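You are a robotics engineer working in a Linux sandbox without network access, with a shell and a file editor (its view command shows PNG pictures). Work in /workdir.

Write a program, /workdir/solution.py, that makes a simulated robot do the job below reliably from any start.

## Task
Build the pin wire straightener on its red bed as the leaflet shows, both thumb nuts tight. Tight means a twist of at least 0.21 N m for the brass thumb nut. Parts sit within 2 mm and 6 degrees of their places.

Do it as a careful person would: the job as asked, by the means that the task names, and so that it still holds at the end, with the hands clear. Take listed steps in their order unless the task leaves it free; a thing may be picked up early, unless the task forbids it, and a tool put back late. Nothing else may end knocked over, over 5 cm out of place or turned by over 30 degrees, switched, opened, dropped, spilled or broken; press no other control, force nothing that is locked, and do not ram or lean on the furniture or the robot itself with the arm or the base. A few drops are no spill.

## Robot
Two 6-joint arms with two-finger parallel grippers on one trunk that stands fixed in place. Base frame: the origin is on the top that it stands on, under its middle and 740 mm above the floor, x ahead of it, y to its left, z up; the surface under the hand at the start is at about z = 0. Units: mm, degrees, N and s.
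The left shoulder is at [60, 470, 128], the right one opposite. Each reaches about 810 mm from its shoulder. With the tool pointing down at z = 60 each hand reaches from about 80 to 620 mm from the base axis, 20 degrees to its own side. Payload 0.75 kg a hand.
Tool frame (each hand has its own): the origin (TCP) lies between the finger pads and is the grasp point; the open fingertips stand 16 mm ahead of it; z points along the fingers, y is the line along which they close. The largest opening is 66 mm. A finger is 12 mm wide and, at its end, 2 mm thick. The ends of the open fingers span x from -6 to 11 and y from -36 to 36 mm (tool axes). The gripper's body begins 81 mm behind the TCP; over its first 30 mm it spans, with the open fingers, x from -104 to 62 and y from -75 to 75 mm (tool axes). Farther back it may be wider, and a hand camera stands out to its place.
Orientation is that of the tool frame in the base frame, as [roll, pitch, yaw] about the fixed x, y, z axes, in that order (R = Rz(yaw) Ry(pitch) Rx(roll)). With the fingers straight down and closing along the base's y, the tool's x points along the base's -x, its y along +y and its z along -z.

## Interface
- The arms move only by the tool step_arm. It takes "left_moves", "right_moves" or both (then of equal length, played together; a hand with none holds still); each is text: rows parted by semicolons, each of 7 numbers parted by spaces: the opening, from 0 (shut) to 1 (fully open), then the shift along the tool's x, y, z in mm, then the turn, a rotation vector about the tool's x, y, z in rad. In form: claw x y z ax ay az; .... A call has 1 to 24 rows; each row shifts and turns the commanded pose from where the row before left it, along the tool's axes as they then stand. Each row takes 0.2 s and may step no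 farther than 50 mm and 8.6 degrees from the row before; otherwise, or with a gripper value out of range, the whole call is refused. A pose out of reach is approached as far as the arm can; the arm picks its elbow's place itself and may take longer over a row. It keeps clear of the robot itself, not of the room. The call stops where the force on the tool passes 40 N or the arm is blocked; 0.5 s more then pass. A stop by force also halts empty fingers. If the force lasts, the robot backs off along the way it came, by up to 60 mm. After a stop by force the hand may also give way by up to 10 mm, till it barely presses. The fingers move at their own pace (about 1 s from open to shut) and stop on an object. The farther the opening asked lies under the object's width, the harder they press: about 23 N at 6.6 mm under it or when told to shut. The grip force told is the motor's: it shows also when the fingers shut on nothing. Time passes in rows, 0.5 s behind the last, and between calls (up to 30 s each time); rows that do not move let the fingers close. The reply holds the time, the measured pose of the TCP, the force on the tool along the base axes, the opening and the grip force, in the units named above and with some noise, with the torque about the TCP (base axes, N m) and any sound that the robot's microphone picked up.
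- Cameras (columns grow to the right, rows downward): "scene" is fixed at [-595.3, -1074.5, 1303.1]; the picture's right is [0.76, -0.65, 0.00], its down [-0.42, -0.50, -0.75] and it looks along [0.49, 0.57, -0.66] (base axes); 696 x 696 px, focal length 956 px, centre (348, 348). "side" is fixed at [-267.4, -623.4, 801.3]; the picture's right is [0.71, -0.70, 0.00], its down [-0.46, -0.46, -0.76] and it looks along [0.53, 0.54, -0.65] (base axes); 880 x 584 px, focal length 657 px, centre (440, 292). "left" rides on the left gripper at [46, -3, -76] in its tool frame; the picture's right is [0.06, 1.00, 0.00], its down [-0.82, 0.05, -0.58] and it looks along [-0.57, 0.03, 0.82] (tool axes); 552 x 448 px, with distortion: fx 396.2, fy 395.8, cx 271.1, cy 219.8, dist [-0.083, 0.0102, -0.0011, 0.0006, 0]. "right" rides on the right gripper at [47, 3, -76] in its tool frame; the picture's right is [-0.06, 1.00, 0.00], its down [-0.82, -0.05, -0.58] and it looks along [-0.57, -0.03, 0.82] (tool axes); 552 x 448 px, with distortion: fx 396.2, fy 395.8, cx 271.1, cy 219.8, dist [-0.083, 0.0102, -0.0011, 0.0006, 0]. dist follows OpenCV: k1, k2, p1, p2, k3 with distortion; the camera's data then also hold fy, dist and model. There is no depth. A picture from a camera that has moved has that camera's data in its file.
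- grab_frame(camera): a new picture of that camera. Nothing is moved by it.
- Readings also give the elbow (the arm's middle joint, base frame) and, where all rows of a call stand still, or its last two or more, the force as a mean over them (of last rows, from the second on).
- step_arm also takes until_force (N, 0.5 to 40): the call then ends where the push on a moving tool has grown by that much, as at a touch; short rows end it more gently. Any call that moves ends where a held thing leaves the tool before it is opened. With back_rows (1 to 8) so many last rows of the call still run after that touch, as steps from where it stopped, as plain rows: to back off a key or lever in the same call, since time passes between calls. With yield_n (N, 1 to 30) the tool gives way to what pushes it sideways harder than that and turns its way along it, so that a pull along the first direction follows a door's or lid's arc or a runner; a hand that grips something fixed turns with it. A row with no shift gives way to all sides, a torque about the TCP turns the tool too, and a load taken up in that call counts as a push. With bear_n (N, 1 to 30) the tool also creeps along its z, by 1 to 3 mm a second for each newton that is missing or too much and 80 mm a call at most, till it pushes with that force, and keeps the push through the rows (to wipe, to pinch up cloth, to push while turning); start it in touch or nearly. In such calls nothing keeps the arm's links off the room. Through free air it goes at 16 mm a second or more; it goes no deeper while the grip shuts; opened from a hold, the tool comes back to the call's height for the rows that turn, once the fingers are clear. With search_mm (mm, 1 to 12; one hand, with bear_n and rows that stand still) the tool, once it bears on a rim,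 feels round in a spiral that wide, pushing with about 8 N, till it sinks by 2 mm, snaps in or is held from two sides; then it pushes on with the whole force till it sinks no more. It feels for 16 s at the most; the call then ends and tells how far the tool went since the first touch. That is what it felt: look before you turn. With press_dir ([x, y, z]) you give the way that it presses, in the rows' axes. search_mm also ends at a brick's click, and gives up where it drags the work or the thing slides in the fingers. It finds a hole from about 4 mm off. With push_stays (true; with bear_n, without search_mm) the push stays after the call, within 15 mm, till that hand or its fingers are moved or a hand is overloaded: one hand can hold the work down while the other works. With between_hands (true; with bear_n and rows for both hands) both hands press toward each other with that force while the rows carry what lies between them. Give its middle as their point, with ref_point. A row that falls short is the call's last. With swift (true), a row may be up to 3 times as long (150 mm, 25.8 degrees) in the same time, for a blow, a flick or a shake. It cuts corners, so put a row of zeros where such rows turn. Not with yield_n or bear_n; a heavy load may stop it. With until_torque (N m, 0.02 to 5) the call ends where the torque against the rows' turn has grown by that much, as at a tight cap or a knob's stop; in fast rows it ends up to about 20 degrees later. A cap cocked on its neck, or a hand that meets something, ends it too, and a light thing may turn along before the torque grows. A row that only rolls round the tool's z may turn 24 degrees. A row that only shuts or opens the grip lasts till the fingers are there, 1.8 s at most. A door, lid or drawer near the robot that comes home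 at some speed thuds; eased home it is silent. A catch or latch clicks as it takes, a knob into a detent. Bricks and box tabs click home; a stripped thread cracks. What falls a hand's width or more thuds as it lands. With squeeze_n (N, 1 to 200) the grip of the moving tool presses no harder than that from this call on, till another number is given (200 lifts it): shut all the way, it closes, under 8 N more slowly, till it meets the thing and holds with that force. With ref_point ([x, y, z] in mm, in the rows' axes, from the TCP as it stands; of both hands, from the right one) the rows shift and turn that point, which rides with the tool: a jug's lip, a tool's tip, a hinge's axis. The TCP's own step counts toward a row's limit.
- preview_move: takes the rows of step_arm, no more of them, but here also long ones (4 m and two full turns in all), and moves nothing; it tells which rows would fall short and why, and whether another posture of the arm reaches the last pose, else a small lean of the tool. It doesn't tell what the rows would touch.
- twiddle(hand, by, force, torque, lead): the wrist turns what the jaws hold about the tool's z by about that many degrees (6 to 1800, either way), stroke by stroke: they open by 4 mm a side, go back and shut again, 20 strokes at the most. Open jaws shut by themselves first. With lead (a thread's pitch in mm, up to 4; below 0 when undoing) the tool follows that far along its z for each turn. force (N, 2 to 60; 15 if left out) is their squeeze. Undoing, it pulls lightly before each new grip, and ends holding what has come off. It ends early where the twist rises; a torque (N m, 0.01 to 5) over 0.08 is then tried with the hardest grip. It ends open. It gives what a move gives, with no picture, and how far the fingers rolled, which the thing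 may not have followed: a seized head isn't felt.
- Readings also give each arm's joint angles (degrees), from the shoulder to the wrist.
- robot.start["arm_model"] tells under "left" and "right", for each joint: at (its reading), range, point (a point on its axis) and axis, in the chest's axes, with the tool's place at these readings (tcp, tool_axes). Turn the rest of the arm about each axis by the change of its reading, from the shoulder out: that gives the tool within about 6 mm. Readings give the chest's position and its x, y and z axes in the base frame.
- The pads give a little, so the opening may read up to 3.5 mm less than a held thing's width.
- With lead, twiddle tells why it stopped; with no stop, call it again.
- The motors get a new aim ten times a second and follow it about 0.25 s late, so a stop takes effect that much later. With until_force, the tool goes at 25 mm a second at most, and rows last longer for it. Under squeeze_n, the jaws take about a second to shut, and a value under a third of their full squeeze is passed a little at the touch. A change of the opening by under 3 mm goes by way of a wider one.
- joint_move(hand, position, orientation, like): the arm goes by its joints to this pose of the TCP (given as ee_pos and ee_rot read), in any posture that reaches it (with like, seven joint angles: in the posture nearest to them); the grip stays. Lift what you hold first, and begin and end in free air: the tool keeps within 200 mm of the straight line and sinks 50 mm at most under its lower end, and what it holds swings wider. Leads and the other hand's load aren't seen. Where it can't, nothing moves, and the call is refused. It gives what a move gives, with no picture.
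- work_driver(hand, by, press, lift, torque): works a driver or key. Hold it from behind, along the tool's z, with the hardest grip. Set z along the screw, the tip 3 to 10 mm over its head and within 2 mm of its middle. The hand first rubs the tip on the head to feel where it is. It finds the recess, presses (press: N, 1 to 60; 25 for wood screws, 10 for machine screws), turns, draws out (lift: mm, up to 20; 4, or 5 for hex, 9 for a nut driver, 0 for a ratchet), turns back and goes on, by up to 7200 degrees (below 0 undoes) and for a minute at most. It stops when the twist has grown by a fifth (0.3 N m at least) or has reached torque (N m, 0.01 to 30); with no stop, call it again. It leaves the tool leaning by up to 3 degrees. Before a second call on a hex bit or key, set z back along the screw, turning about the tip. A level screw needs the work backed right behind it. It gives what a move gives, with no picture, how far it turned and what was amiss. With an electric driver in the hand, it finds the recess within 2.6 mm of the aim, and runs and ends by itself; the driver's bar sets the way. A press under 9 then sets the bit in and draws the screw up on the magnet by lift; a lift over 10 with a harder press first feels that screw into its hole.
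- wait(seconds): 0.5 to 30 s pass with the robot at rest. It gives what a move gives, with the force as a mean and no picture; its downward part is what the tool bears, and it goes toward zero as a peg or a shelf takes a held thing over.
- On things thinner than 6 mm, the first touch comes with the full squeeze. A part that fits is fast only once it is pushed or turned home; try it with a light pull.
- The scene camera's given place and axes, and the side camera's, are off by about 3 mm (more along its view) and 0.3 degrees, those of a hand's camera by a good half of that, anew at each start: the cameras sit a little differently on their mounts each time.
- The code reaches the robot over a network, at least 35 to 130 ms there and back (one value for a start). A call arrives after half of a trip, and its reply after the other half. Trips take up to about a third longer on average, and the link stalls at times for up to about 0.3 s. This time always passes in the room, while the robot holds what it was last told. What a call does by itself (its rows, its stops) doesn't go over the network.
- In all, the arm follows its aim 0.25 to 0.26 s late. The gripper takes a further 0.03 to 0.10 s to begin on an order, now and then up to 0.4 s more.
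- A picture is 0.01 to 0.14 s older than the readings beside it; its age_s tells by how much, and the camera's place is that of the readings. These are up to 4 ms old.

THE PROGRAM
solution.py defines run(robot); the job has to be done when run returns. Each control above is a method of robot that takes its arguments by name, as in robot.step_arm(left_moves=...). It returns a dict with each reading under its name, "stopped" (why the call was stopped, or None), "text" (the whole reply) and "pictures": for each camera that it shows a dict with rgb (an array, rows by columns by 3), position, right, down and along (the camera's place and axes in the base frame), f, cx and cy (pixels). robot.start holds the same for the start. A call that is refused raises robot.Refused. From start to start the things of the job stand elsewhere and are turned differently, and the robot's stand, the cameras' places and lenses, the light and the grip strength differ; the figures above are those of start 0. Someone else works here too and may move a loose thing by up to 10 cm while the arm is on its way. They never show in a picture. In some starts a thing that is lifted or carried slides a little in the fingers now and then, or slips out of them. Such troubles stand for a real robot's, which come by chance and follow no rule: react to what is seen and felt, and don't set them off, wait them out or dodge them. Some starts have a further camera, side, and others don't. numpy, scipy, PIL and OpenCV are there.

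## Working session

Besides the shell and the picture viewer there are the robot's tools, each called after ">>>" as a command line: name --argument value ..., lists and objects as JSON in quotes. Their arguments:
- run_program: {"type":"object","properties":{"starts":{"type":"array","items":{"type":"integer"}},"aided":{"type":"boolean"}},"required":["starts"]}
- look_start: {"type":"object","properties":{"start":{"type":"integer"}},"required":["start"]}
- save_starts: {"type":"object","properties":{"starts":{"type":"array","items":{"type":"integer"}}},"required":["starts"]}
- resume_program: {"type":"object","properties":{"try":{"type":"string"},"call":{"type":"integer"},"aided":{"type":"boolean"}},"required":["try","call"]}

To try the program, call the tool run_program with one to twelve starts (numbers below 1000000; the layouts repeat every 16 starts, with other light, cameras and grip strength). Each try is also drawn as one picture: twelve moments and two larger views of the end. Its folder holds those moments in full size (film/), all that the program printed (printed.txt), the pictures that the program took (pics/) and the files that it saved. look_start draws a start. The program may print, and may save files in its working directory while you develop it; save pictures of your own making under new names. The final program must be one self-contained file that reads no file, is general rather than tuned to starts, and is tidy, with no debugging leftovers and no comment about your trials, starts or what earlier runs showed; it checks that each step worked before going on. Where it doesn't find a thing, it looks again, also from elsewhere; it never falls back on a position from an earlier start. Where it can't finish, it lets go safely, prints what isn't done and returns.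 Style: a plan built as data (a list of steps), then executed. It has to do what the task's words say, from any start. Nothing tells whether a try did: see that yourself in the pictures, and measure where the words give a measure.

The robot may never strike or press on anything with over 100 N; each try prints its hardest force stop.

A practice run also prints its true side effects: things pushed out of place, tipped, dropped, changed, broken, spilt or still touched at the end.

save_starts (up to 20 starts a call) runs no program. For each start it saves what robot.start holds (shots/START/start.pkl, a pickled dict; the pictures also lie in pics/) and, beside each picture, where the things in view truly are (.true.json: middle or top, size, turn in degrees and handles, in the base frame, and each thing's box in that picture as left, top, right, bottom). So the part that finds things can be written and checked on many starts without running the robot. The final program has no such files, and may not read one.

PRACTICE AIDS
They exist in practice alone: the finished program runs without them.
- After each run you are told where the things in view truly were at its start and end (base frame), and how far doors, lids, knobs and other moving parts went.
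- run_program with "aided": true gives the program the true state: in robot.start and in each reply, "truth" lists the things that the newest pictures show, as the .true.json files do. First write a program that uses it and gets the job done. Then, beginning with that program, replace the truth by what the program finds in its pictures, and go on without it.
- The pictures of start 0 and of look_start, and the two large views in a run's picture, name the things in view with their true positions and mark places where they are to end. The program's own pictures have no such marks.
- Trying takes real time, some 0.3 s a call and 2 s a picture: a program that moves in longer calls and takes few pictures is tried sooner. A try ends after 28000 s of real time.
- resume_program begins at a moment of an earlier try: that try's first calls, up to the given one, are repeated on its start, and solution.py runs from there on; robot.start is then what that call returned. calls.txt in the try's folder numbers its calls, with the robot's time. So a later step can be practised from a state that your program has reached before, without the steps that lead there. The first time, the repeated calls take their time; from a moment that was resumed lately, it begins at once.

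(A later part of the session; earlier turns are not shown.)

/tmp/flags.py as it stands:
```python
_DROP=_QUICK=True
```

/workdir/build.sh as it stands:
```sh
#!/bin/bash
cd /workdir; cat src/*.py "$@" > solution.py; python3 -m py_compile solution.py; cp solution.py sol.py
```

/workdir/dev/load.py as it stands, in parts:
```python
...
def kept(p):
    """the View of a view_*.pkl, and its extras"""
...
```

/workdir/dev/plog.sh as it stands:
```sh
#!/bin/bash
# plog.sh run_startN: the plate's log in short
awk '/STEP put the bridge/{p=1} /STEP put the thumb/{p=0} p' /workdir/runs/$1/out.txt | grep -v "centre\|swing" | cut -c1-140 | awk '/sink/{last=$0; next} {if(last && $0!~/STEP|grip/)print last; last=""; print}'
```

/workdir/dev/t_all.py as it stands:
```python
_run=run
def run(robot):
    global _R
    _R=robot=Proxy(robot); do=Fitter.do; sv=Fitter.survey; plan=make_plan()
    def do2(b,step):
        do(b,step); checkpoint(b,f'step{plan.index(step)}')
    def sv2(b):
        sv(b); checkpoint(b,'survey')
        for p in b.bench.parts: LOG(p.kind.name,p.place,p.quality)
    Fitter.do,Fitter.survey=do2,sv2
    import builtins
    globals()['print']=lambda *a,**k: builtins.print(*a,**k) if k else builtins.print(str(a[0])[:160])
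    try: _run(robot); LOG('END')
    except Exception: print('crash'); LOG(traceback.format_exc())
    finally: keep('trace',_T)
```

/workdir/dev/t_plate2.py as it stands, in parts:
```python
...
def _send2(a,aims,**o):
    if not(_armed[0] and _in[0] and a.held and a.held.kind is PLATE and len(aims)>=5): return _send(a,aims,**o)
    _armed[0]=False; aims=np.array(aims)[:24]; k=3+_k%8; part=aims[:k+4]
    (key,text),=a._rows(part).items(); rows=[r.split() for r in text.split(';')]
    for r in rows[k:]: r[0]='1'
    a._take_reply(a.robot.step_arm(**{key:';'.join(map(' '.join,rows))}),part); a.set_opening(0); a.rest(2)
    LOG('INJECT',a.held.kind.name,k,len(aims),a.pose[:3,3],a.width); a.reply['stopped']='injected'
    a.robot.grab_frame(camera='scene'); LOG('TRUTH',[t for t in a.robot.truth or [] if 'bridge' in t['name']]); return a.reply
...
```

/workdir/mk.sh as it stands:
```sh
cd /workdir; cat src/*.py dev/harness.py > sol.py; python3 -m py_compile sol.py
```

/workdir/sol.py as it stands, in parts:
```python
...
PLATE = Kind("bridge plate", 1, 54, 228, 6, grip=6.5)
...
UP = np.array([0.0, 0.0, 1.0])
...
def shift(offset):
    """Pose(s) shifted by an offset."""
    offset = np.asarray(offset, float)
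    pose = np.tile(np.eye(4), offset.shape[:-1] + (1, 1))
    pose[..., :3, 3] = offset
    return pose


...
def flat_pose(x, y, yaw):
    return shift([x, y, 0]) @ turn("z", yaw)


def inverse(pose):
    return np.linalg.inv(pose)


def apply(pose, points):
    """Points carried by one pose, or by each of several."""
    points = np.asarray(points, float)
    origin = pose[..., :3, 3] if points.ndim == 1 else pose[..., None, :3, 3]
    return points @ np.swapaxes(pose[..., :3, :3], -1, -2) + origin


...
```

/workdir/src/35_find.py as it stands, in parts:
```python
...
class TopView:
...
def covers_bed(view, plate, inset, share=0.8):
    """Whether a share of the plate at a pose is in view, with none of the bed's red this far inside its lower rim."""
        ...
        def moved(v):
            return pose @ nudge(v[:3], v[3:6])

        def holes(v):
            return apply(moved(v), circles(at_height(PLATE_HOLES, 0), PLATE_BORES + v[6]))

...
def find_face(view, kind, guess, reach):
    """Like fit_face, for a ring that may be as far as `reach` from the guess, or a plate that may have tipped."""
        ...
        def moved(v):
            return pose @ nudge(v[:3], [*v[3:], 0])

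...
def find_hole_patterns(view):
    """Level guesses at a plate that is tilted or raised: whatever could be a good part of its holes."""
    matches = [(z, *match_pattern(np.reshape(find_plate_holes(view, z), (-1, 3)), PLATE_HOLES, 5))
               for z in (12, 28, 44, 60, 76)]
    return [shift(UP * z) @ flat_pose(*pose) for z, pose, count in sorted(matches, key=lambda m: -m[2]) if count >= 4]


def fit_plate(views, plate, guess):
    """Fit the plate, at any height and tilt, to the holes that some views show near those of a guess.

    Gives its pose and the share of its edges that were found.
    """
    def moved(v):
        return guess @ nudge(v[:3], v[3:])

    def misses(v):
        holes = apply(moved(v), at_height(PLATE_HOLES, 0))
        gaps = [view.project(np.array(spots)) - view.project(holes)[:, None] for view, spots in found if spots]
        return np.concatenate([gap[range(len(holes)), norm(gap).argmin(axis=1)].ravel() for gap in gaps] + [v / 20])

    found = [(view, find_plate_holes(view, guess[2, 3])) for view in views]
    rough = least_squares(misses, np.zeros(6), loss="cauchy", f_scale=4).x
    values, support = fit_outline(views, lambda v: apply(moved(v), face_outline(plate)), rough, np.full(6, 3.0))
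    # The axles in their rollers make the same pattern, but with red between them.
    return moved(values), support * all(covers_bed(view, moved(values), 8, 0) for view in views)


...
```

```bash
cd /workdir && python3 - <<'EOF'
def sub(path,a,b):
    s=open(path).read(); assert s.count(a)==1,(path,a,s.count(a)); open(path,'w').write(s.replace(a,b))
sub('src/35_find.py','''    return [shift(UP * z) @ flat_pose(*pose) for z, pose, count in sorted(matches, key=lambda m: -m[2]) if count >= 4]
''','''    guesses = [shift(UP * z) @ flat_pose(*pose) for z, pose, count in matches if count >= 4]
    return sorted(guesses, key=lambda guess: -fit_plate([view], PLATE, guess)[1])
''')
sub('src/35_find.py',"covers_bed(view, moved(values), 8, 0)","covers_bed(view, moved(values), 3.5, 0)")
sub('src/35_find.py','''whatever could be a good part of its holes."""''','''whatever could be most of its holes, the likeliest first."""''')
EOF
./mk.sh; cat > dev/pl6.py <<'EOF'
from load import *
for d in sorted(glob.glob('/workdir/runs/03[01]_start*')):
    P=sorted(glob.glob(d+'/view_*done_bridge*')); n=lambda p:int(p.split('view_')[1][:4])
    if not P: continue
    P=[p for p in P if n(p)-n(P[0])<12]; K=[kept(p) for p in P]; V=[k[0] for k in K]; bed=K[0][1]['bed']
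    p,s=fit_plate(V,PLATE,bed@shift(UP*64))
    fits=[(view,*find_face(view,PLATE,bed@shift(UP*z),0)) for view in V for z in (59,64,69,74)]
    v,p2,s2=max(fits,key=lambda f:f[2])
    G=find_hole_patterns(V[0]); p3,s3=fit_plate(V[:1],PLATE,G[0]) if G else (bed,0)
    t=lambda p,s:f'{apply(inverse(bed),p[:3,3]).round(1)} {np.degrees(p[:2,2]).round(1)} {s:.2f}'
    print(d.split('/')[-1],len(V),t(p,s),'|',t(p2,s2),'|',t(p3,s3))
EOF
cd dev && python3 pl6.py
```

```text
030_start144 1 [ 0.8  2.1 52. ] [-1.3 -1.5] 0.51 | [ 1.6 -0.6 59.2] [-0.   2.7] 0.48 | [-0.  0.  0.] [0. 0.] 0.00
030_start145 1 [ 0.8 46.9 55.3] [-21.9  35.2] 0.16 | [-1.3  1.1 64.2] [-0.1  5.6] 0.82 | [0. 0. 0.] [0. 0.] 0.00
030_start146 1 [ 0.2 -0.5 59.6] [ 4.9 -2.8] 0.29 | [ 1.9 -0.5 58.5] [-0.  -2.9] 0.42 | [0. 0. 0.] [0. 0.] 0.00
030_start148 1 [ 1.4 51.7 53.3] [-26.   33.5] 0.29 | [ 0.9  0.7 64.2] [0.1 5.6] 0.82 | [0. 0. 0.] [0. 0.] 0.00
030_start149 1 [ 5.1 -4.9 41.5] [21.6 10.7] 0.34 | [-0.5  1.6 59.5] [-0.   3.4] 0.43 | [0. 0. 0.] [0. 0.] 0.00
030_start151 1 [-2.2  1.3 57.8] [0.1 0.7] 0.46 | [-1.3 -0.9 59. ] [-0.   2.7] 0.52 | [0. 0. 0.] [0. 0.] 0.00
030_start152 1 [ 1.5  2.2 49.5] [ 6.9 -4.5] 0.62 | [ 0.9  0.6 58.5] [-0.   2.8] 0.56 | [0. 0. 0.] [0. 0.] 0.00
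030_start153 1 [11.9 50.2 16.6] [56.8 -1.7] 0.19 | [ 0.1 -1.5 58.5] [ 0.  -0.1] 0.49 | [0. 0. 0.] [0. 0.] 0.00
030_start155 1 [-0.   4.9 37.3] [  9.  -17.1] 0.34 | [ 0.4 -1.  58. ] [-0.   0.2] 0.54 | [-0.  0.  0.] [0. 0.] 0.00
030_start157 1 [-2.9 -1.5 65.1] [-3.8 -6.9] 0.71 | [-2.1 -1.3 66.1] [ 0.1 -6.5] 0.79 | [ -1.4 -29.7  60.8] [ 2.3 -3.2] 0.57
030_start158 1 [ 1.6  3.1 46.3] [ 3.2 -7.2] 0.58 | [ 0.2 -1.1 59.1] [0.  2.6] 0.56 | [ 1.7  3.5 44.9] [ 3.1 -8. ] 0.61
030_start159 1 [-0.3  0.3 53.4] [-2.  -1.1] 0.49 | [ 1.3 -0.5 57.6] [-0.   0.3] 0.44 | [ 0.1  0.8 53.2] [-1.5 -0.9] 0.58
031_start102 3 [ 2.4 -0.5 64.3] [ 0.2 -5.6] 0.86 | [ 2.5 -0.5 64.1] [ 0.  -5.8] 0.88 | [ 2.2 -0.6 64.6] [ 0.4 -5.5] 0.85
031_start103 3 [-2.1  0.2 64.4] [-0.   5.6] 0.86 | [-2.3  0.1 64.4] [-0.   5.6] 0.88 | [-2.1  0.2 64.5] [-0.   5.6] 0.88
031_start106 3 [ 1.7 -0.4 64.3] [ 0.1 -5.5] 0.86 | [ 1.4 -0.4 64.2] [-0.  -5.8] 0.91 | [ 1.8 -0.6 64.4] [ 0.1 -5.6] 0.89
031_start107 1 [-0.7  0.4 54.2] [0.9 0.1] 0.76 | [-0.4 -0.1 58.1] [ 0.1 -8.9] 0.27 | [-0.7  0.4 54.1] [0.9 0.1] 0.75
031_start108 3 [-2.1 -0.4 64.6] [ 0.2 -5.6] 0.86 | [-2.  -0.5 64.4] [ 0.  -5.8] 0.90 | [-2.1 -0.5 64.5] [ 0.1 -5.7] 0.91
031_start109 3 [ 1.   0.1 64.3] [0.1 5.5] 0.88 | [ 0.9  0.2 64.3] [-0.1  5.7] 0.91 | [ 0.9  0.1 64.2] [0.2 5.5] 0.87
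031_start96 3 [-1.6 -0.8 64.2] [ 0.2 -5.6] 0.83 | [-1.8 -1.  63.9] [ 0.  -5.8] 0.94 | [-1.6 -0.8 64.4] [ 0.3 -5.6] 0.89
031_start97 1 [-0.1  0.2 53.8] [0.5 0.1] 0.82 | [-1.2 -0.3 58.7] [-0.   3.2] 0.34 | [-0.1  0.2 53.8] [0.4 0. ] 0.82
```

```bash
cd /workdir && sed -i 's/k=3+_k%8;/k=min(3+_k%13,len(aims)-1);/' dev/t_plate2.py && echo "_DROP=True;_QUICK=False" > /tmp/flags.py && ./build.sh dev/harness.py dev/t_all.py /tmp/flags.py dev/t_plate2.py && python3 -c "import solution" && cp -r src old/src_032
```

```text
Traceback (most recent call last):
  File "<string>", line 1, in <module>
    import solution
  File "/workdir/solution.py", line 2324, in <module>
    _k=int(os.getcwd().split('start')[-1]); _lp=Fitter.lower_plate; _first=[True]; _guide=guide
ValueError: invalid literal for int() with base 10: '/workdir'
```

>>> run_program --starts '[96,97,98,99,100,101,102,103,106,107,108,109]' --aided true

```text
start 96: the program ran to its end; ended at 1475 s after 1245 calls; force stops 5, the hardest at 58 N; side effects: none; picture: runs/032_start96/film.png
truly, at the start (base frame, mm): roller axle middle [330.0, 374.0, 34.0], turned -90.0 degrees; brass spacer middle [195.0, 315.0, 5.0], turned -106.0 degrees; grooved roller middle [185.0, -158.0, 9.0], turned -65.0 degrees; roller axle middle [330.0, 332.0, 34.0], turned -90.0 degrees; brass spacer middle [183.0, 76.0, 5.0], turned -138.0 degrees; grooved roller middle [421.0, -298.0, 9.0], turned 11.0 degrees; roller axle middle [330.0, 290.0, 34.0], turned -90.0 degrees; brass spacer middle [80.0, 233.0, 5.0], turned -74.0 degrees; grooved roller middle [98.0, -321.0, 9.0], turned 170.0 degrees; roller axle middle [330.0, 248.0, 34.0], turned -90.0 degrees; brass spacer middle [271.0, 338.0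, 5.0], turned 104.0 degrees; grooved roller middle [218.0, -348.0, 9.0], turned -75.0 degrees; roller axle middle [330.0, 206.0, 34.0], turned -90.0 degrees; brass spacer middle [345.0, 60.0, 5.0], turned -140.0 degrees; grooved roller middle [110.0, -16.0, 9.0], turned 1.0 degrees; black bridge plate middle [350.0, -280.0, 21.0], turned -90.0 degrees
truly, at the end (base frame, mm): roller axle middle [263.0, 38.0, 32.0], turned -137.0 degrees; brass spacer middle [263.0, 38.0, 25.0], turned -105.0 degrees; grooved roller middle [262.0, -18.0, 38.0], turned -124.0 degrees; roller axle middle [298.0, 10.0, 32.0], turned -123.0 degrees; brass spacer middle [263.0, -18.0, 25.0], turned -122.0 degrees; grooved roller middle [263.0, 38.0, 38.0], turned 123.0 degrees; roller axle middle [298.0, 66.0, 32.0], turned -120.0 degrees; brass spacer middle [298.0, 10.0, 25.0], turned -39.0 degrees; grooved roller middle [298.0, 66.0, 38.0], turned -31.0 degrees; roller axle middle [263.0, -18.0, 32.0], turned -101.0 degrees; brass spacer middle [298.0, 66.0, 25.0], turned 51.0 degrees; roller axle middle [298.0, -46.0, 32.0], turned -89.0 degrees; brass spacer middle [298.0, -46.0, 25.0], turned -12.0 degrees; grooved roller middle [298.0, 10.0, 38.0], turned 53.0 degrees; black bridge plate middle [280.0, 11.0, 51.0], turned -90.0 degrees; brass thumb nut middle [280.0, 108.0, 62.0], turned 46.0 degrees

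start 97: the program ran to its end; ended at 1246 s after 1055 calls; force stops 0; side effects: none; picture: runs/032_start97/film.png
truly, at the start (base frame, mm): roller axle middle [330.0, 324.0, 34.0], turned -90.0 degrees; brass spacer middle [271.0, 144.0, 5.0], turned -109.0 degrees; grooved roller middle [101.0, -238.0, 9.0], turned 156.0 degrees; roller axle middle [330.0, 282.0, 34.0], turned -90.0 degrees; brass spacer middle [422.0, 221.0, 5.0], turned -99.0 degrees; grooved roller middle [378.0, -128.0, 9.0], turned -108.0 degrees; roller axle middle [330.0, 240.0, 34.0], turned -90.0 degrees; brass spacer middle [521.0, 268.0, 5.0], turned 171.0 degrees; grooved roller middle [156.0, -25.0, 9.0], turned -124.0 degrees; roller axle middle [330.0, 198.0, 34.0], turned -90.0 degrees; brass spacer middle [192.0, 63.0, 5.0], turned 156.0 degrees; grooved roller middle [207.0, -452.0, 9.0], turned 40.0 degrees; roller axle middle [330.0, 156.0, 34.0], turned -90.0 degrees; brass spacer middle [217.0, 170.0, 5.0], turned -12.0 degrees; grooved roller middle [163.0, -156.0, 9.0], turned 146.0 degrees; black bridge plate middle [350.0, -330.0, 21.0], turned -90.0 degrees
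truly, at the end (base frame, mm): roller axle middle [297.0, 16.0, 32.0], turned -123.0 degrees; brass spacer middle [263.0, -68.0, 25.0], turned -154.0 degrees; roller axle middle [262.0, -12.0, 32.0], turned -123.0 degrees; brass spacer middle [263.0, -12.0, 25.0], turned -121.0 degrees; grooved roller middle [298.0, -40.0, 38.0], turned 169.0 degrees; roller axle middle [298.0, -40.0, 32.0], turned -134.0 degrees; grooved roller middle [263.0, -67.0, 38.0], turned 169.0 degrees; roller axle middle [263.0, -68.0, 32.0], turned -147.0 degrees; brass spacer middle [298.0, -96.0, 25.0], turned 140.0 degrees; grooved roller middle [297.0, 16.0, 38.0], turned -110.0 degrees; roller axle middle [297.0, -96.0, 32.0], turned -148.0 degrees; brass spacer middle [298.0, -40.0, 25.0], turned 54.0 degrees; grooved roller middle [262.0, -12.0, 38.0], turned 71.0 degrees; black bridge plate middle [280.0, -39.0, 51.0], turned -90.0 degrees; brass thumb nut middle [280.0, -138.0, 62.0], turned -134.0 degrees; brass thumb nut middle [280.0, 58.0, 62.0], turned 140.0 degrees

start 98: the program ran to its end; ended at 1426 s after 1353 calls; force stops 0; side effects: none; picture: runs/032_start98/film.png
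truly, at the start (base frame, mm): roller axle middle [380.0, 424.0, 34.0], turned -90.0 degrees; brass spacer middle [256.0, 493.0, 5.0], turned -143.0 degrees; grooved roller middle [262.0, 201.0, 9.0], turned -12.0 degrees; roller axle middle [380.0, 382.0, 34.0], turned -90.0 degrees; brass spacer middle [458.0, 102.0, 5.0], turned 75.0 degrees; grooved roller middle [279.0, -152.0, 9.0], turned 108.0 degrees; roller axle middle [380.0, 340.0, 34.0], turned -90.0 degrees; brass spacer middle [251.0, -41.0, 5.0], turned -76.0 degrees; grooved roller middle [241.0, -311.0, 9.0], turned 168.0 degrees; roller axle middle [380.0, 298.0, 34.0], turned -90.0 degrees; brass spacer middle [459.0, 47.0, 5.0], turned -143.0 degrees; grooved roller middle [181.0, -13.0, 9.0], turned 26.0 degrees; roller axle middle [380.0, 256.0, 34.0], turned -90.0 degrees; brass spacer middle [108.0, 204.0, 5.0], turned -74.0 degrees; grooved roller middle [305.0, -219.0, 9.0], turned -86.0 degrees; black bridge plate middle [400.0, -230.0, 21.0], turned -90.0 degrees
truly, at the end (base frame, mm): roller axle middle [348.0, 116.0, 32.0], turned -123.0 degrees; brass spacer middle [347.0, 116.0, 25.0], turned 165.0 degrees; grooved roller middle [347.0, 59.0, 38.0], turned 34.0 degrees; roller axle middle [313.0, 88.0, 32.0], turned -124.0 degrees; brass spacer middle [347.0, 60.0, 25.0], turned 73.0 degrees; grooved roller middle [313.0, 88.0, 38.0], turned 167.0 degrees; roller axle middle [347.0, 60.0, 32.0], turned -121.0 degrees; brass spacer middle [348.0, 4.0, 25.0], turned -91.0 degrees; grooved roller middle [348.0, 116.0, 38.0], turned -12.0 degrees; roller axle middle [313.0, 32.0, 32.0], turned -123.0 degrees; brass spacer middle [313.0, 32.0, 25.0], turned -151.0 degrees;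 grooved roller middle [313.0, 33.0, 38.0], turned 113.0 degrees; roller axle middle [348.0, 4.0, 32.0], turned -125.0 degrees; brass spacer middle [313.0, 88.0, 25.0], turned -51.0 degrees; grooved roller middle [348.0, 4.0, 38.0], turned 153.0 degrees; black bridge plate middle [330.0, 60.0, 51.0], turned -90.0 degrees

start 99: the program ran to its end; ended at 1364 s after 1239 calls; force stops 0; side effects: none; picture: runs/032_start99/film.png
truly, at the start (base frame, mm): roller axle middle [380.0, 324.0, 34.0], turned -90.0 degrees; brass spacer middle [410.0, -46.0, 5.0], turned 67.0 degrees; grooved roller middle [247.0, -90.0, 9.0], turned 65.0 degrees; roller axle middle [380.0, 282.0, 34.0], turned -90.0 degrees; brass spacer middle [323.0, 200.0, 5.0], turned -126.0 degrees; grooved roller middle [129.0, -172.0, 9.0], turned -170.0 degrees; roller axle middle [380.0, 240.0, 34.0], turned -90.0 degrees; brass spacer middle [238.0, 303.0, 5.0], turned 29.0 degrees; grooved roller middle [421.0, -102.0, 9.0], turned 57.0 degrees; roller axle middle [380.0, 198.0, 34.0], turned -90.0 degrees; brass spacer middle [263.0, 53.0, 5.0], turned -25.0 degrees; grooved roller middle [541.0, -357.0, 9.0], turned -178.0 degrees; roller axle middle [380.0, 156.0, 34.0], turned -90.0 degrees; brass spacer middle [103.0, 225.0, 5.0], turned -165.0 degrees; grooved roller middle [62.0, -295.0, 9.0], turned -96.0 degrees; black bridge plate middle [400.0, -330.0, 21.0], turned -90.0 degrees
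truly, at the end (base frame, mm): roller axle middle [347.0, 16.0, 32.0], turned -121.0 degrees; brass spacer middle [348.0, -96.0, 25.0], turned 97.0 degrees; grooved roller middle [312.0, -67.0, 38.0], turned 43.0 degrees; roller axle middle [312.0, -12.0, 32.0], turned -125.0 degrees; brass spacer middle [347.0, -40.0, 25.0], turned -163.0 degrees; grooved roller middle [312.0, -12.0, 38.0], turned 107.0 degrees; roller axle middle [348.0, -40.0, 32.0], turned -136.0 degrees; brass spacer middle [348.0, 16.0, 25.0], turned 14.0 degrees; grooved roller middle [348.0, -39.0, 38.0], turned 13.0 degrees; roller axle middle [312.0, -68.0, 32.0], turned -147.0 degrees; brass spacer middle [312.0, -68.0, 25.0], turned 36.0 degrees; grooved roller middle [348.0, -96.0, 38.0], turned -89.0 degrees; roller axle middle [348.0, -96.0, 32.0], turned -146.0 degrees; brass spacer middle [313.0, -12.0, 25.0], turned -90.0 degrees; grooved roller middle [347.0, 16.0, 38.0], turned 106.0 degrees; black bridge plate middle [330.0, -40.0, 51.0], turned -90.0 degrees

start 100: the program ran to its end; ended at 976 s after 824 calls; force stops 0; side effects: none; picture: runs/032_start100/film.png
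truly, at the start (base frame, mm): roller axle middle [380.0, 374.0, 34.0], turned -90.0 degrees; brass spacer middle [262.0, 135.0, 5.0], turned 112.0 degrees; grooved roller middle [336.0, -408.0, 9.0], turned -85.0 degrees; roller axle middle [380.0, 332.0, 34.0], turned -90.0 degrees; brass spacer middle [115.0, 186.0, 5.0], turned -49.0 degrees; grooved roller middle [241.0, -200.0, 9.0], turned -64.0 degrees; roller axle middle [380.0, 290.0, 34.0], turned -90.0 degrees; brass spacer middle [226.0, 221.0, 5.0], turned -137.0 degrees; grooved roller middle [112.0, -78.0, 9.0], turned -153.0 degrees; roller axle middle [380.0, 248.0, 34.0], turned -90.0 degrees; brass spacer middle [337.0, 230.0, 5.0], turned 16.0 degrees; grooved roller middle [249.0, 25.0, 9.0], turned 130.0 degrees; roller axle middle [380.0, 206.0, 34.0], turned -90.0 degrees; brass spacer middle [306.0, 291.0, 5.0], turned -134.0 degrees; grooved roller middle [314.0, -173.0, 9.0], turned 2.0 degrees; black bridge plate middle [400.0, -280.0, 21.0], turned -90.0 degrees
truly, at the end (base frame, mm): roller axle middle [348.0, 67.0, 32.0], turned -125.0 degrees; brass spacer middle [347.0, -46.0, 25.0], turned 83.0 degrees; grooved roller middle [348.0, 67.0, 38.0], turned 6.0 degrees; roller axle middle [313.0, 38.0, 32.0], turned -127.0 degrees; brass spacer middle [313.0, 38.0, 25.0], turned -27.0 degrees; grooved roller middle [347.0, -46.0, 38.0], turned -7.0 degrees; roller axle middle [347.0, 11.0, 32.0], turned -125.0 degrees; brass spacer middle [347.0, 10.0, 25.0], turned 121.0 degrees; grooved roller middle [313.0, 38.0, 38.0], turned -96.0 degrees; roller axle middle [312.0, -18.0, 32.0], turned -124.0 degrees; brass spacer middle [312.0, -18.0, 25.0], turned -44.0 degrees; grooved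 roller middle [347.0, 11.0, 38.0], turned 86.0 degrees; roller axle middle [347.0, -46.0, 32.0], turned -142.0 degrees; brass spacer middle [348.0, 66.0, 25.0], turned -150.0 degrees; grooved roller middle [312.0, -18.0, 38.0], turned -29.0 degrees; black bridge plate middle [403.0, -95.0, 10.0], turned -88.0 degrees
Stopped because no hand can bring a bridge plate to its place. Not done: put the bridge plate at (0, 0) on the bed; put the thumb nut at (0, -98) on the bed; ti

start 101: the program ran to its end; ended at 1194 s after 1099 calls; force stops 0; side effects: none; picture: runs/032_start101/film.png
truly, at the start (base frame, mm): roller axle middle [380.0, 474.0, 34.0], turned -90.0 degrees; brass spacer middle [416.0, 345.0, 5.0], turned -18.0 degrees; grooved roller middle [174.0, 153.0, 9.0], turned -57.0 degrees; roller axle middle [380.0, 432.0, 34.0], turned -90.0 degrees; brass spacer middle [398.0, 258.0, 5.0], turned 130.0 degrees; grooved roller middle [179.0, -105.0, 9.0], turned -38.0 degrees; roller axle middle [380.0, 390.0, 34.0], turned -90.0 degrees; brass spacer middle [58.0, 187.0, 5.0], turned 1.0 degrees; grooved roller middle [171.0, -292.0, 9.0], turned 103.0 degrees; roller axle middle [380.0, 348.0, 34.0], turned -90.0 degrees; brass spacer middle [236.0, 323.0, 5.0], turned -61.0 degrees; grooved roller middle [186.0, -186.0, 9.0], turned 91.0 degrees; roller axle middle [380.0, 306.0, 34.0], turned -90.0 degrees; brass spacer middle [453.0, 82.0, 5.0], turned 49.0 degrees; grooved roller middle [295.0, -162.0, 9.0], turned -48.0 degrees; black bridge plate middle [400.0, -180.0, 21.0], turned -90.0 degrees
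truly, at the end (base frame, mm): roller axle middle [348.0, 166.0, 32.0], turned -138.0 degrees; grooved roller middle [348.0, 109.0, 38.0], turned 4.0 degrees; roller axle middle [313.0, 138.0, 32.0], turned -134.0 degrees; brass spacer middle [312.0, 81.0, 25.0], turned 7.0 degrees; grooved roller middle [312.0, 82.0, 38.0], turned 40.0 degrees; roller axle middle [348.0, 110.0, 32.0], turned -124.0 degrees; brass spacer middle [348.0, 166.0, 25.0], turned 45.0 degrees; grooved roller middle [348.0, 166.0, 38.0], turned -92.0 degrees; roller axle middle [312.0, 82.0, 32.0], turned -123.0 degrees; brass spacer middle [348.0, 109.0, 25.0], turned -75.0 degrees; grooved roller middle [347.0, 54.0, 38.0], turned -67.0 degrees; roller axle middle [347.0, 54.0, 32.0], turned -112.0 degrees; brass spacer middle [347.0, 54.0, 25.0], turned 34.0 degrees; grooved roller middle [313.0, 138.0, 38.0], turned 12.0 degrees; black bridge plate middle [331.0, 110.0, 51.0], turned -90.0 degrees; brass thumb nut middle [330.0, 12.0, 62.0], turned -6.0 degrees

start 102: the program ran to its end; ended at 1204 s after 1111 calls; force stops 0; side effects: none; picture: runs/032_start102/film.png
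truly, at the start (base frame, mm): roller axle middle [330.0, 324.0, 34.0], turned -90.0 degrees; brass spacer middle [361.0, 302.0, 5.0], turned -179.0 degrees; grooved roller middle [158.0, -83.0, 9.0], turned 54.0 degrees; roller axle middle [330.0, 282.0, 34.0], turned -90.0 degrees; brass spacer middle [195.0, 104.0, 5.0], turned 128.0 degrees; grooved roller middle [150.0, -159.0, 9.0], turned 35.0 degrees; roller axle middle [330.0, 240.0, 34.0], turned -90.0 degrees; brass spacer middle [205.0, 289.0, 5.0], turned 120.0 degrees; grooved roller middle [57.0, -267.0, 9.0], turned -173.0 degrees; roller axle middle [330.0, 198.0, 34.0], turned -90.0 degrees; brass spacer middle [58.0, 96.0, 5.0], turned -151.0 degrees; grooved roller middle [496.0, -258.0, 9.0], turned -175.0 degrees; roller axle middle [330.0, 156.0, 34.0], turned -90.0 degrees; brass spacer middle [376.0, 128.0, 5.0], turned -60.0 degrees; grooved roller middle [180.0, -268.0, 9.0], turned -152.0 degrees; black bridge plate middle [350.0, -330.0, 21.0], turned -90.0 degrees
truly, at the end (base frame, mm): roller axle middle [263.0, -11.0, 32.0], turned -126.0 degrees; brass spacer middle [297.0, 16.0, 25.0], turned -96.0 degrees; grooved roller middle [298.0, -40.0, 38.0], turned -20.0 degrees; roller axle middle [298.0, -40.0, 32.0], turned -133.0 degrees; brass spacer middle [297.0, -96.0, 25.0], turned 119.0 degrees; grooved roller middle [263.0, -68.0, 38.0], turned -25.0 degrees; roller axle middle [297.0, 17.0, 32.0], turned -121.0 degrees; brass spacer middle [263.0, -12.0, 25.0], turned 142.0 degrees; grooved roller middle [297.0, 17.0, 38.0], turned 150.0 degrees; roller axle middle [263.0, -68.0, 32.0], turned -135.0 degrees; brass spacer middle [297.0, -40.0, 25.0], turned -160.0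 degrees; grooved roller middle [297.0, -96.0, 38.0], turned -13.0 degrees; roller axle middle [297.0, -96.0, 32.0], turned -8.0 degrees; brass spacer middle [263.0, -68.0, 25.0], turned -105.0 degrees; grooved roller middle [263.0, -11.0, 38.0], turned -32.0 degrees; black bridge plate middle [281.0, -40.0, 64.0], turned -91.0 degrees
Stopped because the bridge plate is not where it was. Not done: put the bridge plate at (0, 0) on the bed; put the thumb nut at (0, -98) on the bed; tighten the

start 103: the program ran to its end; ended at 1240 s after 1085 calls; force stops 0; side effects: none; picture: runs/032_start103/film.png
truly, at the start (base frame, mm): roller axle middle [330.0, 324.0, 34.0], turned -90.0 degrees; brass spacer middle [398.0, 63.0, 5.0], turned -50.0 degrees; grooved roller middle [412.0, -36.0, 9.0], turned -88.0 degrees; roller axle middle [330.0, 282.0, 34.0], turned -90.0 degrees; brass spacer middle [107.0, 208.0, 5.0], turned -130.0 degrees; grooved roller middle [33.0, -98.0, 9.0], turned 163.0 degrees; roller axle middle [330.0, 240.0, 34.0], turned -90.0 degrees; brass spacer middle [171.0, -104.0, 5.0], turned 59.0 degrees; grooved roller middle [235.0, -273.0, 9.0], turned 117.0 degrees; roller axle middle [330.0, 198.0, 34.0], turned -90.0 degrees; brass spacer middle [272.0, 385.0, 5.0], turned -5.0 degrees; grooved roller middle [389.0, -108.0, 9.0], turned -36.0 degrees; roller axle middle [330.0, 156.0, 34.0], turned -90.0 degrees; brass spacer middle [187.0, -156.0, 5.0], turned -29.0 degrees; grooved roller middle [193.0, -402.0, 9.0], turned -137.0 degrees; black bridge plate middle [350.0, -330.0, 21.0], turned -90.0 degrees
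truly, at the end (base frame, mm): roller axle middle [297.0, 16.0, 32.0], turned -123.0 degrees; brass spacer middle [298.0, -40.0, 25.0], turned -37.0 degrees; grooved roller middle [262.0, -68.0, 38.0], turned -117.0 degrees; roller axle middle [262.0, -12.0, 32.0], turned -136.0 degrees; grooved roller middle [262.0, -12.0, 38.0], turned 81.0 degrees; roller axle middle [297.0, -40.0, 32.0], turned -144.0 degrees; brass spacer middle [262.0, -68.0, 25.0], turned 37.0 degrees; roller axle middle [262.0, -68.0, 32.0], turned -134.0 degrees; brass spacer middle [297.0, 16.0, 25.0], turned -44.0 degrees; grooved roller middle [297.0, -40.0, 38.0], turned -76.0 degrees; roller axle middle [297.0, -96.0, 32.0], turned -146.0 degrees; brass spacer middle [297.0, -96.0, 25.0], turned -45.0 degrees; grooved roller middle [297.0, 16.0, 38.0], turned 50.0 degrees; black bridge plate middle [280.0, -40.0, 51.0], turned -90.0 degrees; brass thumb nut middle [280.0, 58.0, 62.0], turned -38.0 degrees; brass thumb nut middle [280.0, -138.0, 62.0], turned -24.0 degrees

start 106: the program ran to its end; ended at 1272 s after 1170 calls; force stops 0; side effects: none; picture: runs/032_start106/film.png
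truly, at the start (base frame, mm): roller axle middle [380.0, 324.0, 34.0], turned -90.0 degrees; brass spacer middle [354.0, 110.0, 5.0], turned -43.0 degrees; grooved roller middle [153.0, 4.0, 9.0], turned -82.0 degrees; roller axle middle [380.0, 282.0, 34.0], turned -90.0 degrees; brass spacer middle [277.0, 202.0, 5.0], turned 49.0 degrees; grooved roller middle [179.0, -98.0, 9.0], turned 101.0 degrees; roller axle middle [380.0, 240.0, 34.0], turned -90.0 degrees; brass spacer middle [418.0, 159.0, 5.0], turned -81.0 degrees; grooved roller middle [229.0, -295.0, 9.0], turned -12.0 degrees; roller axle middle [380.0, 198.0, 34.0], turned -90.0 degrees; brass spacer middle [262.0, -135.0, 5.0], turned -66.0 degrees; grooved roller middle [324.0, -278.0, 9.0], turned 89.0 degrees; roller axle middle [380.0, 156.0, 34.0], turned -90.0 degrees; brass spacer middle [201.0, 179.0, 5.0], turned -77.0 degrees; grooved roller middle [485.0, -306.0, 9.0], turned 84.0 degrees; black bridge plate middle [400.0, -330.0, 21.0], turned -90.0 degrees
truly, at the end (base frame, mm): roller axle middle [348.0, 16.0, 32.0], turned -123.0 degrees; brass spacer middle [313.0, -68.0, 25.0], turned 15.0 degrees; grooved roller middle [313.0, -68.0, 38.0], turned -150.0 degrees; roller axle middle [313.0, -12.0, 32.0], turned -124.0 degrees; brass spacer middle [348.0, -40.0, 25.0], turned 80.0 degrees; grooved roller middle [348.0, -40.0, 38.0], turned 34.0 degrees; roller axle middle [348.0, -40.0, 32.0], turned -125.0 degrees; brass spacer middle [348.0, 16.0, 25.0], turned -113.0 degrees; grooved roller middle [348.0, -97.0, 38.0], turned 47.0 degrees; roller axle middle [313.0, -68.0, 32.0], turned -140.0 degrees; brass spacer middle [347.0, -97.0, 25.0], turned -22.0 degrees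; grooved roller middle [313.0, -12.0, 38.0], turned 49.0 degrees; roller axle middle [348.0, -96.0, 32.0], turned -142.0 degrees; brass spacer middle [313.0, -12.0, 25.0], turned -76.0 degrees; grooved roller middle [348.0, 16.0, 38.0], turned 135.0 degrees; black bridge plate middle [330.0, -40.0, 51.0], turned -90.0 degrees

start 107: the program ran to its end; ended at 1427 s after 1262 calls; force stops 0; side effects: none; picture: runs/032_start107/film.png
truly, at the start (base frame, mm): roller axle middle [330.0, 324.0, 34.0], turned -90.0 degrees; brass spacer middle [150.0, -16.0, 5.0], turned -18.0 degrees; grooved roller middle [407.0, -150.0, 9.0], turned -87.0 degrees; roller axle middle [330.0, 282.0, 34.0], turned -90.0 degrees; brass spacer middle [351.0, 70.0, 5.0], turned -53.0 degrees; grooved roller middle [465.0, -300.0, 9.0], turned -132.0 degrees; roller axle middle [330.0, 240.0, 34.0], turned -90.0 degrees; brass spacer middle [248.0, 232.0, 5.0], turned 55.0 degrees; grooved roller middle [231.0, -328.0, 9.0], turned 58.0 degrees; roller axle middle [330.0, 198.0, 34.0], turned -90.0 degrees; brass spacer middle [199.0, 154.0, 5.0], turned -120.0 degrees; grooved roller middle [155.0, 67.0, 9.0], turned 63.0 degrees; roller axle middle [330.0, 156.0, 34.0], turned -90.0 degrees; brass spacer middle [290.0, 110.0, 5.0], turned -48.0 degrees; grooved roller middle [136.0, -187.0, 9.0], turned 34.0 degrees; black bridge plate middle [350.0, -330.0, 21.0], turned -90.0 degrees
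truly, at the end (base frame, mm): roller axle middle [298.0, 16.0, 32.0], turned -123.0 degrees; brass spacer middle [297.0, -96.0, 25.0], turned -41.0 degrees; grooved roller middle [297.0, -40.0, 38.0], turned -138.0 degrees; roller axle middle [263.0, -12.0, 32.0], turned -135.0 degrees; brass spacer middle [263.0, -68.0, 25.0], turned 45.0 degrees; grooved roller middle [298.0, 16.0, 38.0], turned -94.0 degrees; roller axle middle [298.0, -40.0, 32.0], turned -134.0 degrees; brass spacer middle [298.0, 16.0, 25.0], turned 49.0 degrees; grooved roller middle [297.0, -96.0, 38.0], turned 119.0 degrees; roller axle middle [263.0, -69.0, 32.0], turned -78.0 degrees; brass spacer middle [263.0, -12.0, 25.0], turned -92.0 degrees; grooved roller middle [263.0, -69.0, 38.0], turned -1.0 degrees; roller axle middle [297.0, -96.0, 32.0], turned -149.0 degrees; brass spacer middle [297.0, -40.0, 25.0], turned -24.0 degrees; grooved roller middle [263.0, -12.0, 38.0], turned -40.0 degrees; black bridge plate middle [280.0, -41.0, 51.0], turned -90.0 degrees

start 108: the program ran to its end; ended at 1255 s after 1094 calls; force stops 0; side effects: none; picture: runs/032_start108/film.png
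truly, at the start (base frame, mm): roller axle middle [380.0, 324.0, 34.0], turned -90.0 degrees; brass spacer middle [262.0, -32.0, 5.0], turned 92.0 degrees; grooved roller middle [197.0, -222.0, 9.0], turned 115.0 degrees; roller axle middle [380.0, 282.0, 34.0], turned -90.0 degrees; brass spacer middle [313.0, 229.0, 5.0], turned 98.0 degrees; grooved roller middle [281.0, -473.0, 9.0], turned 29.0 degrees; roller axle middle [380.0, 240.0, 34.0], turned -90.0 degrees; brass spacer middle [401.0, -46.0, 5.0], turned 164.0 degrees; grooved roller middle [493.0, -411.0, 9.0], turned 42.0 degrees; roller axle middle [380.0, 198.0, 34.0], turned -90.0 degrees; brass spacer middle [425.0, 104.0, 5.0], turned 119.0 degrees; grooved roller middle [31.0, -326.0, 9.0], turned 56.0 degrees; roller axle middle [380.0, 156.0, 34.0], turned -90.0 degrees; brass spacer middle [450.0, -70.0, 5.0], turned 64.0 degrees; grooved roller middle [166.0, -360.0, 9.0], turned -127.0 degrees; black bridge plate middle [400.0, -330.0, 21.0], turned -90.0 degrees
truly, at the end (base frame, mm): roller axle middle [348.0, 16.0, 32.0], turned -124.0 degrees; brass spacer middle [313.0, -68.0, 25.0], turned 145.0 degrees; grooved roller middle [348.0, -40.0, 38.0], turned 54.0 degrees; roller axle middle [312.0, -12.0, 32.0], turned -126.0 degrees; brass spacer middle [348.0, 16.0, 25.0], turned 82.0 degrees; grooved roller middle [348.0, 16.0, 38.0], turned 150.0 degrees; roller axle middle [347.0, -40.0, 32.0], turned -135.0 degrees; brass spacer middle [348.0, -96.0, 25.0], turned -169.0 degrees; grooved roller middle [347.0, -96.0, 38.0], turned 140.0 degrees; roller axle middle [312.0, -68.0, 32.0], turned -136.0 degrees; brass spacer middle [312.0, -12.0, 25.0], turned 104.0 degrees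; roller axle middle [347.0, -96.0, 32.0], turned -146.0 degrees; brass spacer middle [347.0, -40.0, 25.0], turned 71.0 degrees; grooved roller middle [313.0, -68.0, 38.0], turned -164.0 degrees; black bridge plate middle [329.0, -41.0, 51.0], turned -90.0 degrees; brass thumb nut middle [330.0, 58.0, 62.0], turned 170.0 degrees

start 109: the program ran to its end; ended at 1268 s after 1180 calls; force stops 0; side effects: none; picture: runs/032_start109/film.png
truly, at the start (base frame, mm): roller axle middle [380.0, 574.0, 34.0], turned -90.0 degrees; brass spacer middle [553.0, 441.0, 5.0], turned -59.0 degrees; grooved roller middle [208.0, -190.0, 9.0], turned 19.0 degrees; roller axle middle [380.0, 532.0, 34.0], turned -90.0 degrees; brass spacer middle [280.0, 434.0, 5.0], turned 30.0 degrees; grooved roller middle [326.0, -39.0, 9.0], turned 105.0 degrees; roller axle middle [380.0, 490.0, 34.0], turned -90.0 degrees; brass spacer middle [267.0, 312.0, 5.0], turned -112.0 degrees; grooved roller middle [297.0, -134.0, 9.0], turned -37.0 degrees; roller axle middle [380.0, 448.0, 34.0], turned -90.0 degrees; brass spacer middle [252.0, 494.0, 5.0], turned -41.0 degrees; grooved roller middle [250.0, 109.0, 9.0], turned -22.0 degrees; roller axle middle [380.0, 406.0, 34.0], turned -90.0 degrees; brass spacer middle [445.0, 387.0, 5.0], turned 32.0 degrees; grooved roller middle [45.0, 158.0, 9.0], turned 158.0 degrees; black bridge plate middle [400.0, -80.0, 21.0], turned -90.0 degrees
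truly, at the end (base frame, mm): roller axle middle [348.0, 266.0, 32.0], turned -146.0 degrees; brass spacer middle [347.0, 266.0, 25.0], turned -170.0 degrees; grooved roller middle [348.0, 266.0, 38.0], turned -68.0 degrees; roller axle middle [313.0, 238.0, 32.0], turned -148.0 degrees; brass spacer middle [348.0, 210.0, 25.0], turned -6.0 degrees; grooved roller middle [313.0, 182.0, 38.0], turned 179.0 degrees; roller axle middle [348.0, 210.0, 32.0], turned -142.0 degrees; grooved roller middle [348.0, 155.0, 38.0], turned -142.0 degrees; roller axle middle [313.0, 182.0, 32.0], turned -131.0 degrees; brass spacer middle [313.0, 238.0, 25.0], turned -100.0 degrees; grooved roller middle [348.0, 210.0, 38.0], turned 5.0 degrees; roller axle middle [348.0, 154.0, 32.0], turned -126.0 degrees; brass spacer middle [313.0, 182.0, 25.0], turned -51.0 degrees; grooved roller middle [313.0, 238.0, 38.0], turned -121.0 degrees; black bridge plate middle [331.0, 210.0, 51.0], turned -90.0 degrees; brass thumb nut middle [330.0, 112.0, 62.0], turned 26.0 degrees
```

```bash
cd /workdir; for s in 96 100; do echo "== $s"; dev/plog.sh 032_start$s | grep -v "search\|covers" | cut -c1-170 | head -70; done; grep -n "force" runs/032_start96/out.txt | head
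```

```text
== 96
[802 886] STEP put the bridge plate at (0, 0) on the bed [ 353.05 -278.61   24.  ] 15.14 ('right', 15, 0, 0) None
[805 893]   sight bridge plate [ 353.05 -278.61   24.  ] [ 352.79 -277.59   24.1 ] 0.88
[813 902]   grip True 54.2 33.1 [-0.15  0.23  0.41]
[815 903]   in hand [-0.33  0.35 -0.17] 0.94
[817 908]     SOUND heard: thud ['heard']
[819 911] INJECT bridge plate 8 20 [344.3  -93.91 139.68] 0.1
[820 911] TROUBLE the arm was injected
[821 913]   SLIP bridge plate [344.3  -93.91 139.68]
[824 917]   tumbled? fit_plate [ 359.93 -179.16   16.52] [-0.01  0.1   1.  ] 0.79
[830 928]   tumbled! [ 359.41 -179.53   18.69] [0.   0.11 0.99] 0.81 3
[830 928] STEP put the bridge plate at (0, 0) on the bed [ 359.41 -179.53   18.69] 14.78 ('right', 15, 0, 0) None
[833 935]   sight bridge plate [ 359.41 -179.53   18.69] [ 359.38 -179.33   18.49] 0.96
[841 944]   grip True 54.0 33.2 [0.14 0.23 1.11]
[843 945]   in hand [-0.32 -0.4   0.12] 0.92
[845 951] INJECT hang 0
[847 952]   hover [-0.01  0.02 -0.12] [ 0.33 -0.01 -0.02] 0.92
[847 952]   ends [91.43 92.56]
[857 961]    sink [ 0.12  0.12 -1.26] [0.1, -2.4, -0.8]
[859 962]   hover [-0.03 -0.27  0.17] [ 4.55  0.   -0.08] 0.94
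[859 962]   ends [53.06 68.4 ]
[870 972]    sink [ 0.02 -0.46 -0.94] [-1.2, -2.2, -2.9]
[870 972]   STALL -6.94
[870 972] TROUBLE injected let-go
[875 980]   check [ 0.22 -0.41  0.04] 0.17
[878 982]   check [ 0.48 -0.92  0.12] 0.18
[881 985]   check [ 0.69 -0.07  0.19] 0.14
[881 985]   resting [-1.48 -0.74 64.48] [ 0.  -0.1  1. ] 0.81
[881 985] STEP put the bridge plate at (0, 0) on the bed [279.27  11.52  64.48] 12.89 ('left', 9, 0, 0) None
[885 996]   sight bridge plate [279.27  11.52  64.48] [278.93  11.52  64.33] 0.79
[893 1005]   grip True 54.2 33.4 [-0.42  0.62  0.31]
[895 1006]   in hand [-0.02  0.12 -0.09] 0.91
[897 1008]   hover [-0. -0.  0.] [ 0.02  0.02 -0.01] 0.89
[897 1008]   ends [48.96 67.63]
[907 1016]    sink [-0.16 -0.06 -0.65] [0.9, -4.7, -3.8]
[907 1016]   STALL -6.65
[909 1017]   hover [-0.01 -0.21 -0.25] [3.47 0.01 0.14] 0.94
[909 1017]   ends [54.86 66.61]
[920 1027]    sink [-0.23  0.07 -1.1 ] [-2.8, 0.5, -5.7]
[920 1027]   STALL -7.1
[922 1028]   hover [-0.04 -0.19  0.05] [4.8  0.02 0.03] 0.93
[922 1028]   ends [52.29 69.46]
[934 1039]    sink [-0.4  -0.38 -0.39] [-0.3, -1.4, -4.9]
[936 1040]   hover [ 0.01 -0.34 -0.53] [-1.55  0.03 -0.03] 0.93
[936 1040]   ends [63.39 58.77]
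[946 1049]    sink [ 1.02 -1.    5.39] [0.6, 2.9, 13.3]
[946 1049]   STALL -14.61
[949 1050]   hover [ 0.53 -0.22 -1.58] [-5.74  0.01 -0.09] 0.59
[949 1050]   ends [60.46 41.65]
[951 1052]    sink [ 0.47 -0.64 -2.53] [2.5, -3.0, 7.3]
[954 1056]     > step_arm {} :: stopped in row 6 (left hand): the force on the tool passed its limit at 52 N (the readings are from after th
[955 1058]     > step_arm {} :: stopped in row 6 (left hand): the force on the tool passed its limit at 51 N (the readings are from after th
[956 1059]     > step_arm {} :: stopped in row 4 (left hand): the force on the tool passed its limit at 55 N (the readings are from after th
[956 1059] NO GLANCE the arm was stopped in row 4 (left hand): the force on the tool passed its limit at 55 N (the readings are from after t
[956 1059] NO GLANCE there is no clear way
[956 1059] NO GLANCE there is no clear way
[956 1059] TROUBLE the bridge plate does not show in its place
[957 1061]     > step_arm {} :: stopped in row 6 (left hand): the force on the tool passed its limit at 51 N (the readings are from after th
[958 1063]     > step_arm {} :: stopped in row 6 (left hand): the force on the tool passed its limit at 58 N (the readings are from after th
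[958 1063] NO GLANCE the arm was stopped in row 6 (left hand): the force on the tool passed its limit at 58 N (the readings are from after t
[958 1063] NO GLANCE there is no clear way
[958 1063] NO GLANCE there is no clear way
[961 1066]   tumbled? fit_plate [283.35 -11.54  71.07] [ 0.06 -0.28  0.96] 0.28
[961 1066]   tumbled? fit_plate [277.55   7.69  46.12] [0.19 0.23 0.95] 0.27
[961 1066]   tumbled? fit_plate [278.49   7.02  46.32] [0.15 0.21 0.97] 0.25
[968 1080]   tumbled? fit_plate [280.22  11.17  43.91] [-0.09  0.25  0.96] 0.0
[968 1080]   tumbled? fit_plate [280.44  11.33  44.13] [-0.07  0.33  0.94] 0.0
[968 1080]   tumbled? fit_plate [280.33  11.04  43.51] [-0.14  0.32  0.94] 0.0
[974 1092]   tumbled? fit_plate [280.72  12.73  54.24] [-0.02 -0.    1.  ] 0.47
[974 1092]   tumbled? fit_plate [280.71  12.69  54.38] [-0.01 -0.    1.  ] 0.46
[974 1092]   tumbled? fit_plate [280.5   12.4   55.18] [-0.02  0.    1.  ] 0.43
== 100
[735 811] STEP put the bridge plate at (0, 0) on the bed [ 405.61 -284.4    24.  ] 17.92 ('right', 20, 0, 0) None
[738 815]   sight bridge plate [ 405.61 -284.4    24.  ] [ 404.7  -284.95   23.54] 0.97
[746 824]   grip True 53.9 27.4 [ 1.24 -0.38  1.08]
[748 825]   in hand [ 0.05  0.54 -0.12] 0.97
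[752 834] INJECT bridge plate 12 20 [360.97 -29.67 134.87] 0.0
[753 834] TROUBLE the arm was injected
[754 836]   SLIP bridge plate [360.97 -29.67 134.87]
[757 840]   tumbled? fit_plate [407.91 -99.7   11.56] [-0.01  0.01  1.  ] 0.71
[763 850]   tumbled! [409.1  -99.76  12.85] [-0.    0.01  1.  ] 0.76 3
[763 850] STEP put the bridge plate at (0, 0) on the bed [409.1  -99.76  12.85] inf None None
[763 850] TROUBLE no hand can bring a bridge plate to its place
[767 860]   tumbled? fit_plate [408.22 -99.75  11.27] [-0.    0.01  1.  ] 0.72
[773 870]   tumbled! [409.13 -99.78  12.9 ] [0.   0.01 1.  ] 0.76 3
[773 870] STEP put the bridge plate at (0, 0) on the bed [409.13 -99.78  12.9 ] inf None None
[773 870] TROUBLE no hand can bring a bridge plate to its place
[777 880]   tumbled? fit_plate [ 408.03 -100.04   11.94] [-0.    0.01  1.  ] 0.7
[783 890]   tumbled! [409.07 -99.67  12.93] [0.   0.01 1.  ] 0.81 3
[783 890] STEP put the bridge plate at (0, 0) on the bed [409.07 -99.67  12.93] inf None None
[783 890] TROUBLE no hand can bring a bridge plate to its place
[787 900]   tumbled? fit_plate [ 408.01 -100.44   12.45] [-0.01  0.01  1.  ] 0.71
[793 910]   tumbled! [409.02 -99.76  12.8 ] [-0.    0.01  1.  ] 0.79 3
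[793 910] STEP put the bridge plate at (0, 0) on the bed [409.02 -99.76  12.8 ] inf None None
[793 910] TROUBLE no hand can bring a bridge plate to its place
[797 920]   tumbled? fit_plate [408.29 -99.06  10.1 ] [0.01 0.   1.  ] 0.75
[803 930]   tumbled! [409.15 -99.82  13.12] [0.   0.01 1.  ] 0.82 3
[803 930] STEP put the bridge plate at (0, 0) on the bed [409.15 -99.82  13.12] inf None None
[803 930] TROUBLE no hand can bring a bridge plate to its place
[807 940]   tumbled? fit_plate [408.03 -99.62  11.18] [-0.    0.01  1.  ] 0.72
[813 950]   tumbled! [408.96 -99.75  13.22] [0.   0.01 1.  ] 0.72 3
[813 950] STEP put the bridge plate at (0, 0) on the bed [408.96 -99.75  13.22] inf None None
[813 950] TROUBLE no hand can bring a bridge plate to its place
[817 960]   tumbled? fit_plate [ 408.13 -100.13   11.87] [-0.01  0.01  1.  ] 0.71
[823 971]   tumbled! [409.   -99.86  13.17] [0.   0.01 1.  ] 0.79 3
[823 971] STEP put the bridge plate at (0, 0) on the bed [409.   -99.86  13.17] inf None None
[823 971] TROUBLE no hand can bring a bridge plate to its place
[824 976] END
819:[954 1056]     > step_arm {} :: stopped in row 6 (left hand): the force on the tool passed its limit at 52 N (the readings are from after the stop); the commanded pose is now the measured one
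820:[955 1058]     > step_arm {} :: stopped in row 6 (left hand): the force on the tool passed its limit at 51 N (the readings are from after the stop); the commanded pose is now the measured one
822:[956 1059]     > step_arm {} :: stopped in row 4 (left hand): the force on the tool passed its limit at 55 N (the readings are from after the stop); the commanded pose is now the measured one
823:[956 1059] NO GLANCE the arm was stopped in row 4 (left hand): the force on the tool passed its limit at 55 N (the readings are from after the stop); the commanded pose is now the measured one
829:[957 1061]     > step_arm {} :: stopped in row 6 (left hand): the force on the tool passed its limit at 51 N (the readings are from after the stop); the commanded pose is now the measured one
831:[958 1063]     > step_arm {} :: stopped in row 6 (left hand): the force on the tool passed its limit at 58 N (the readings are from after the stop); the commanded pose is now the measured one
832:[958 1063] NO GLANCE the arm was stopped in row 6 (left hand): the force on the tool passed its limit at 58 N (the readings are from after the stop); the commanded pose is now the measured one
```

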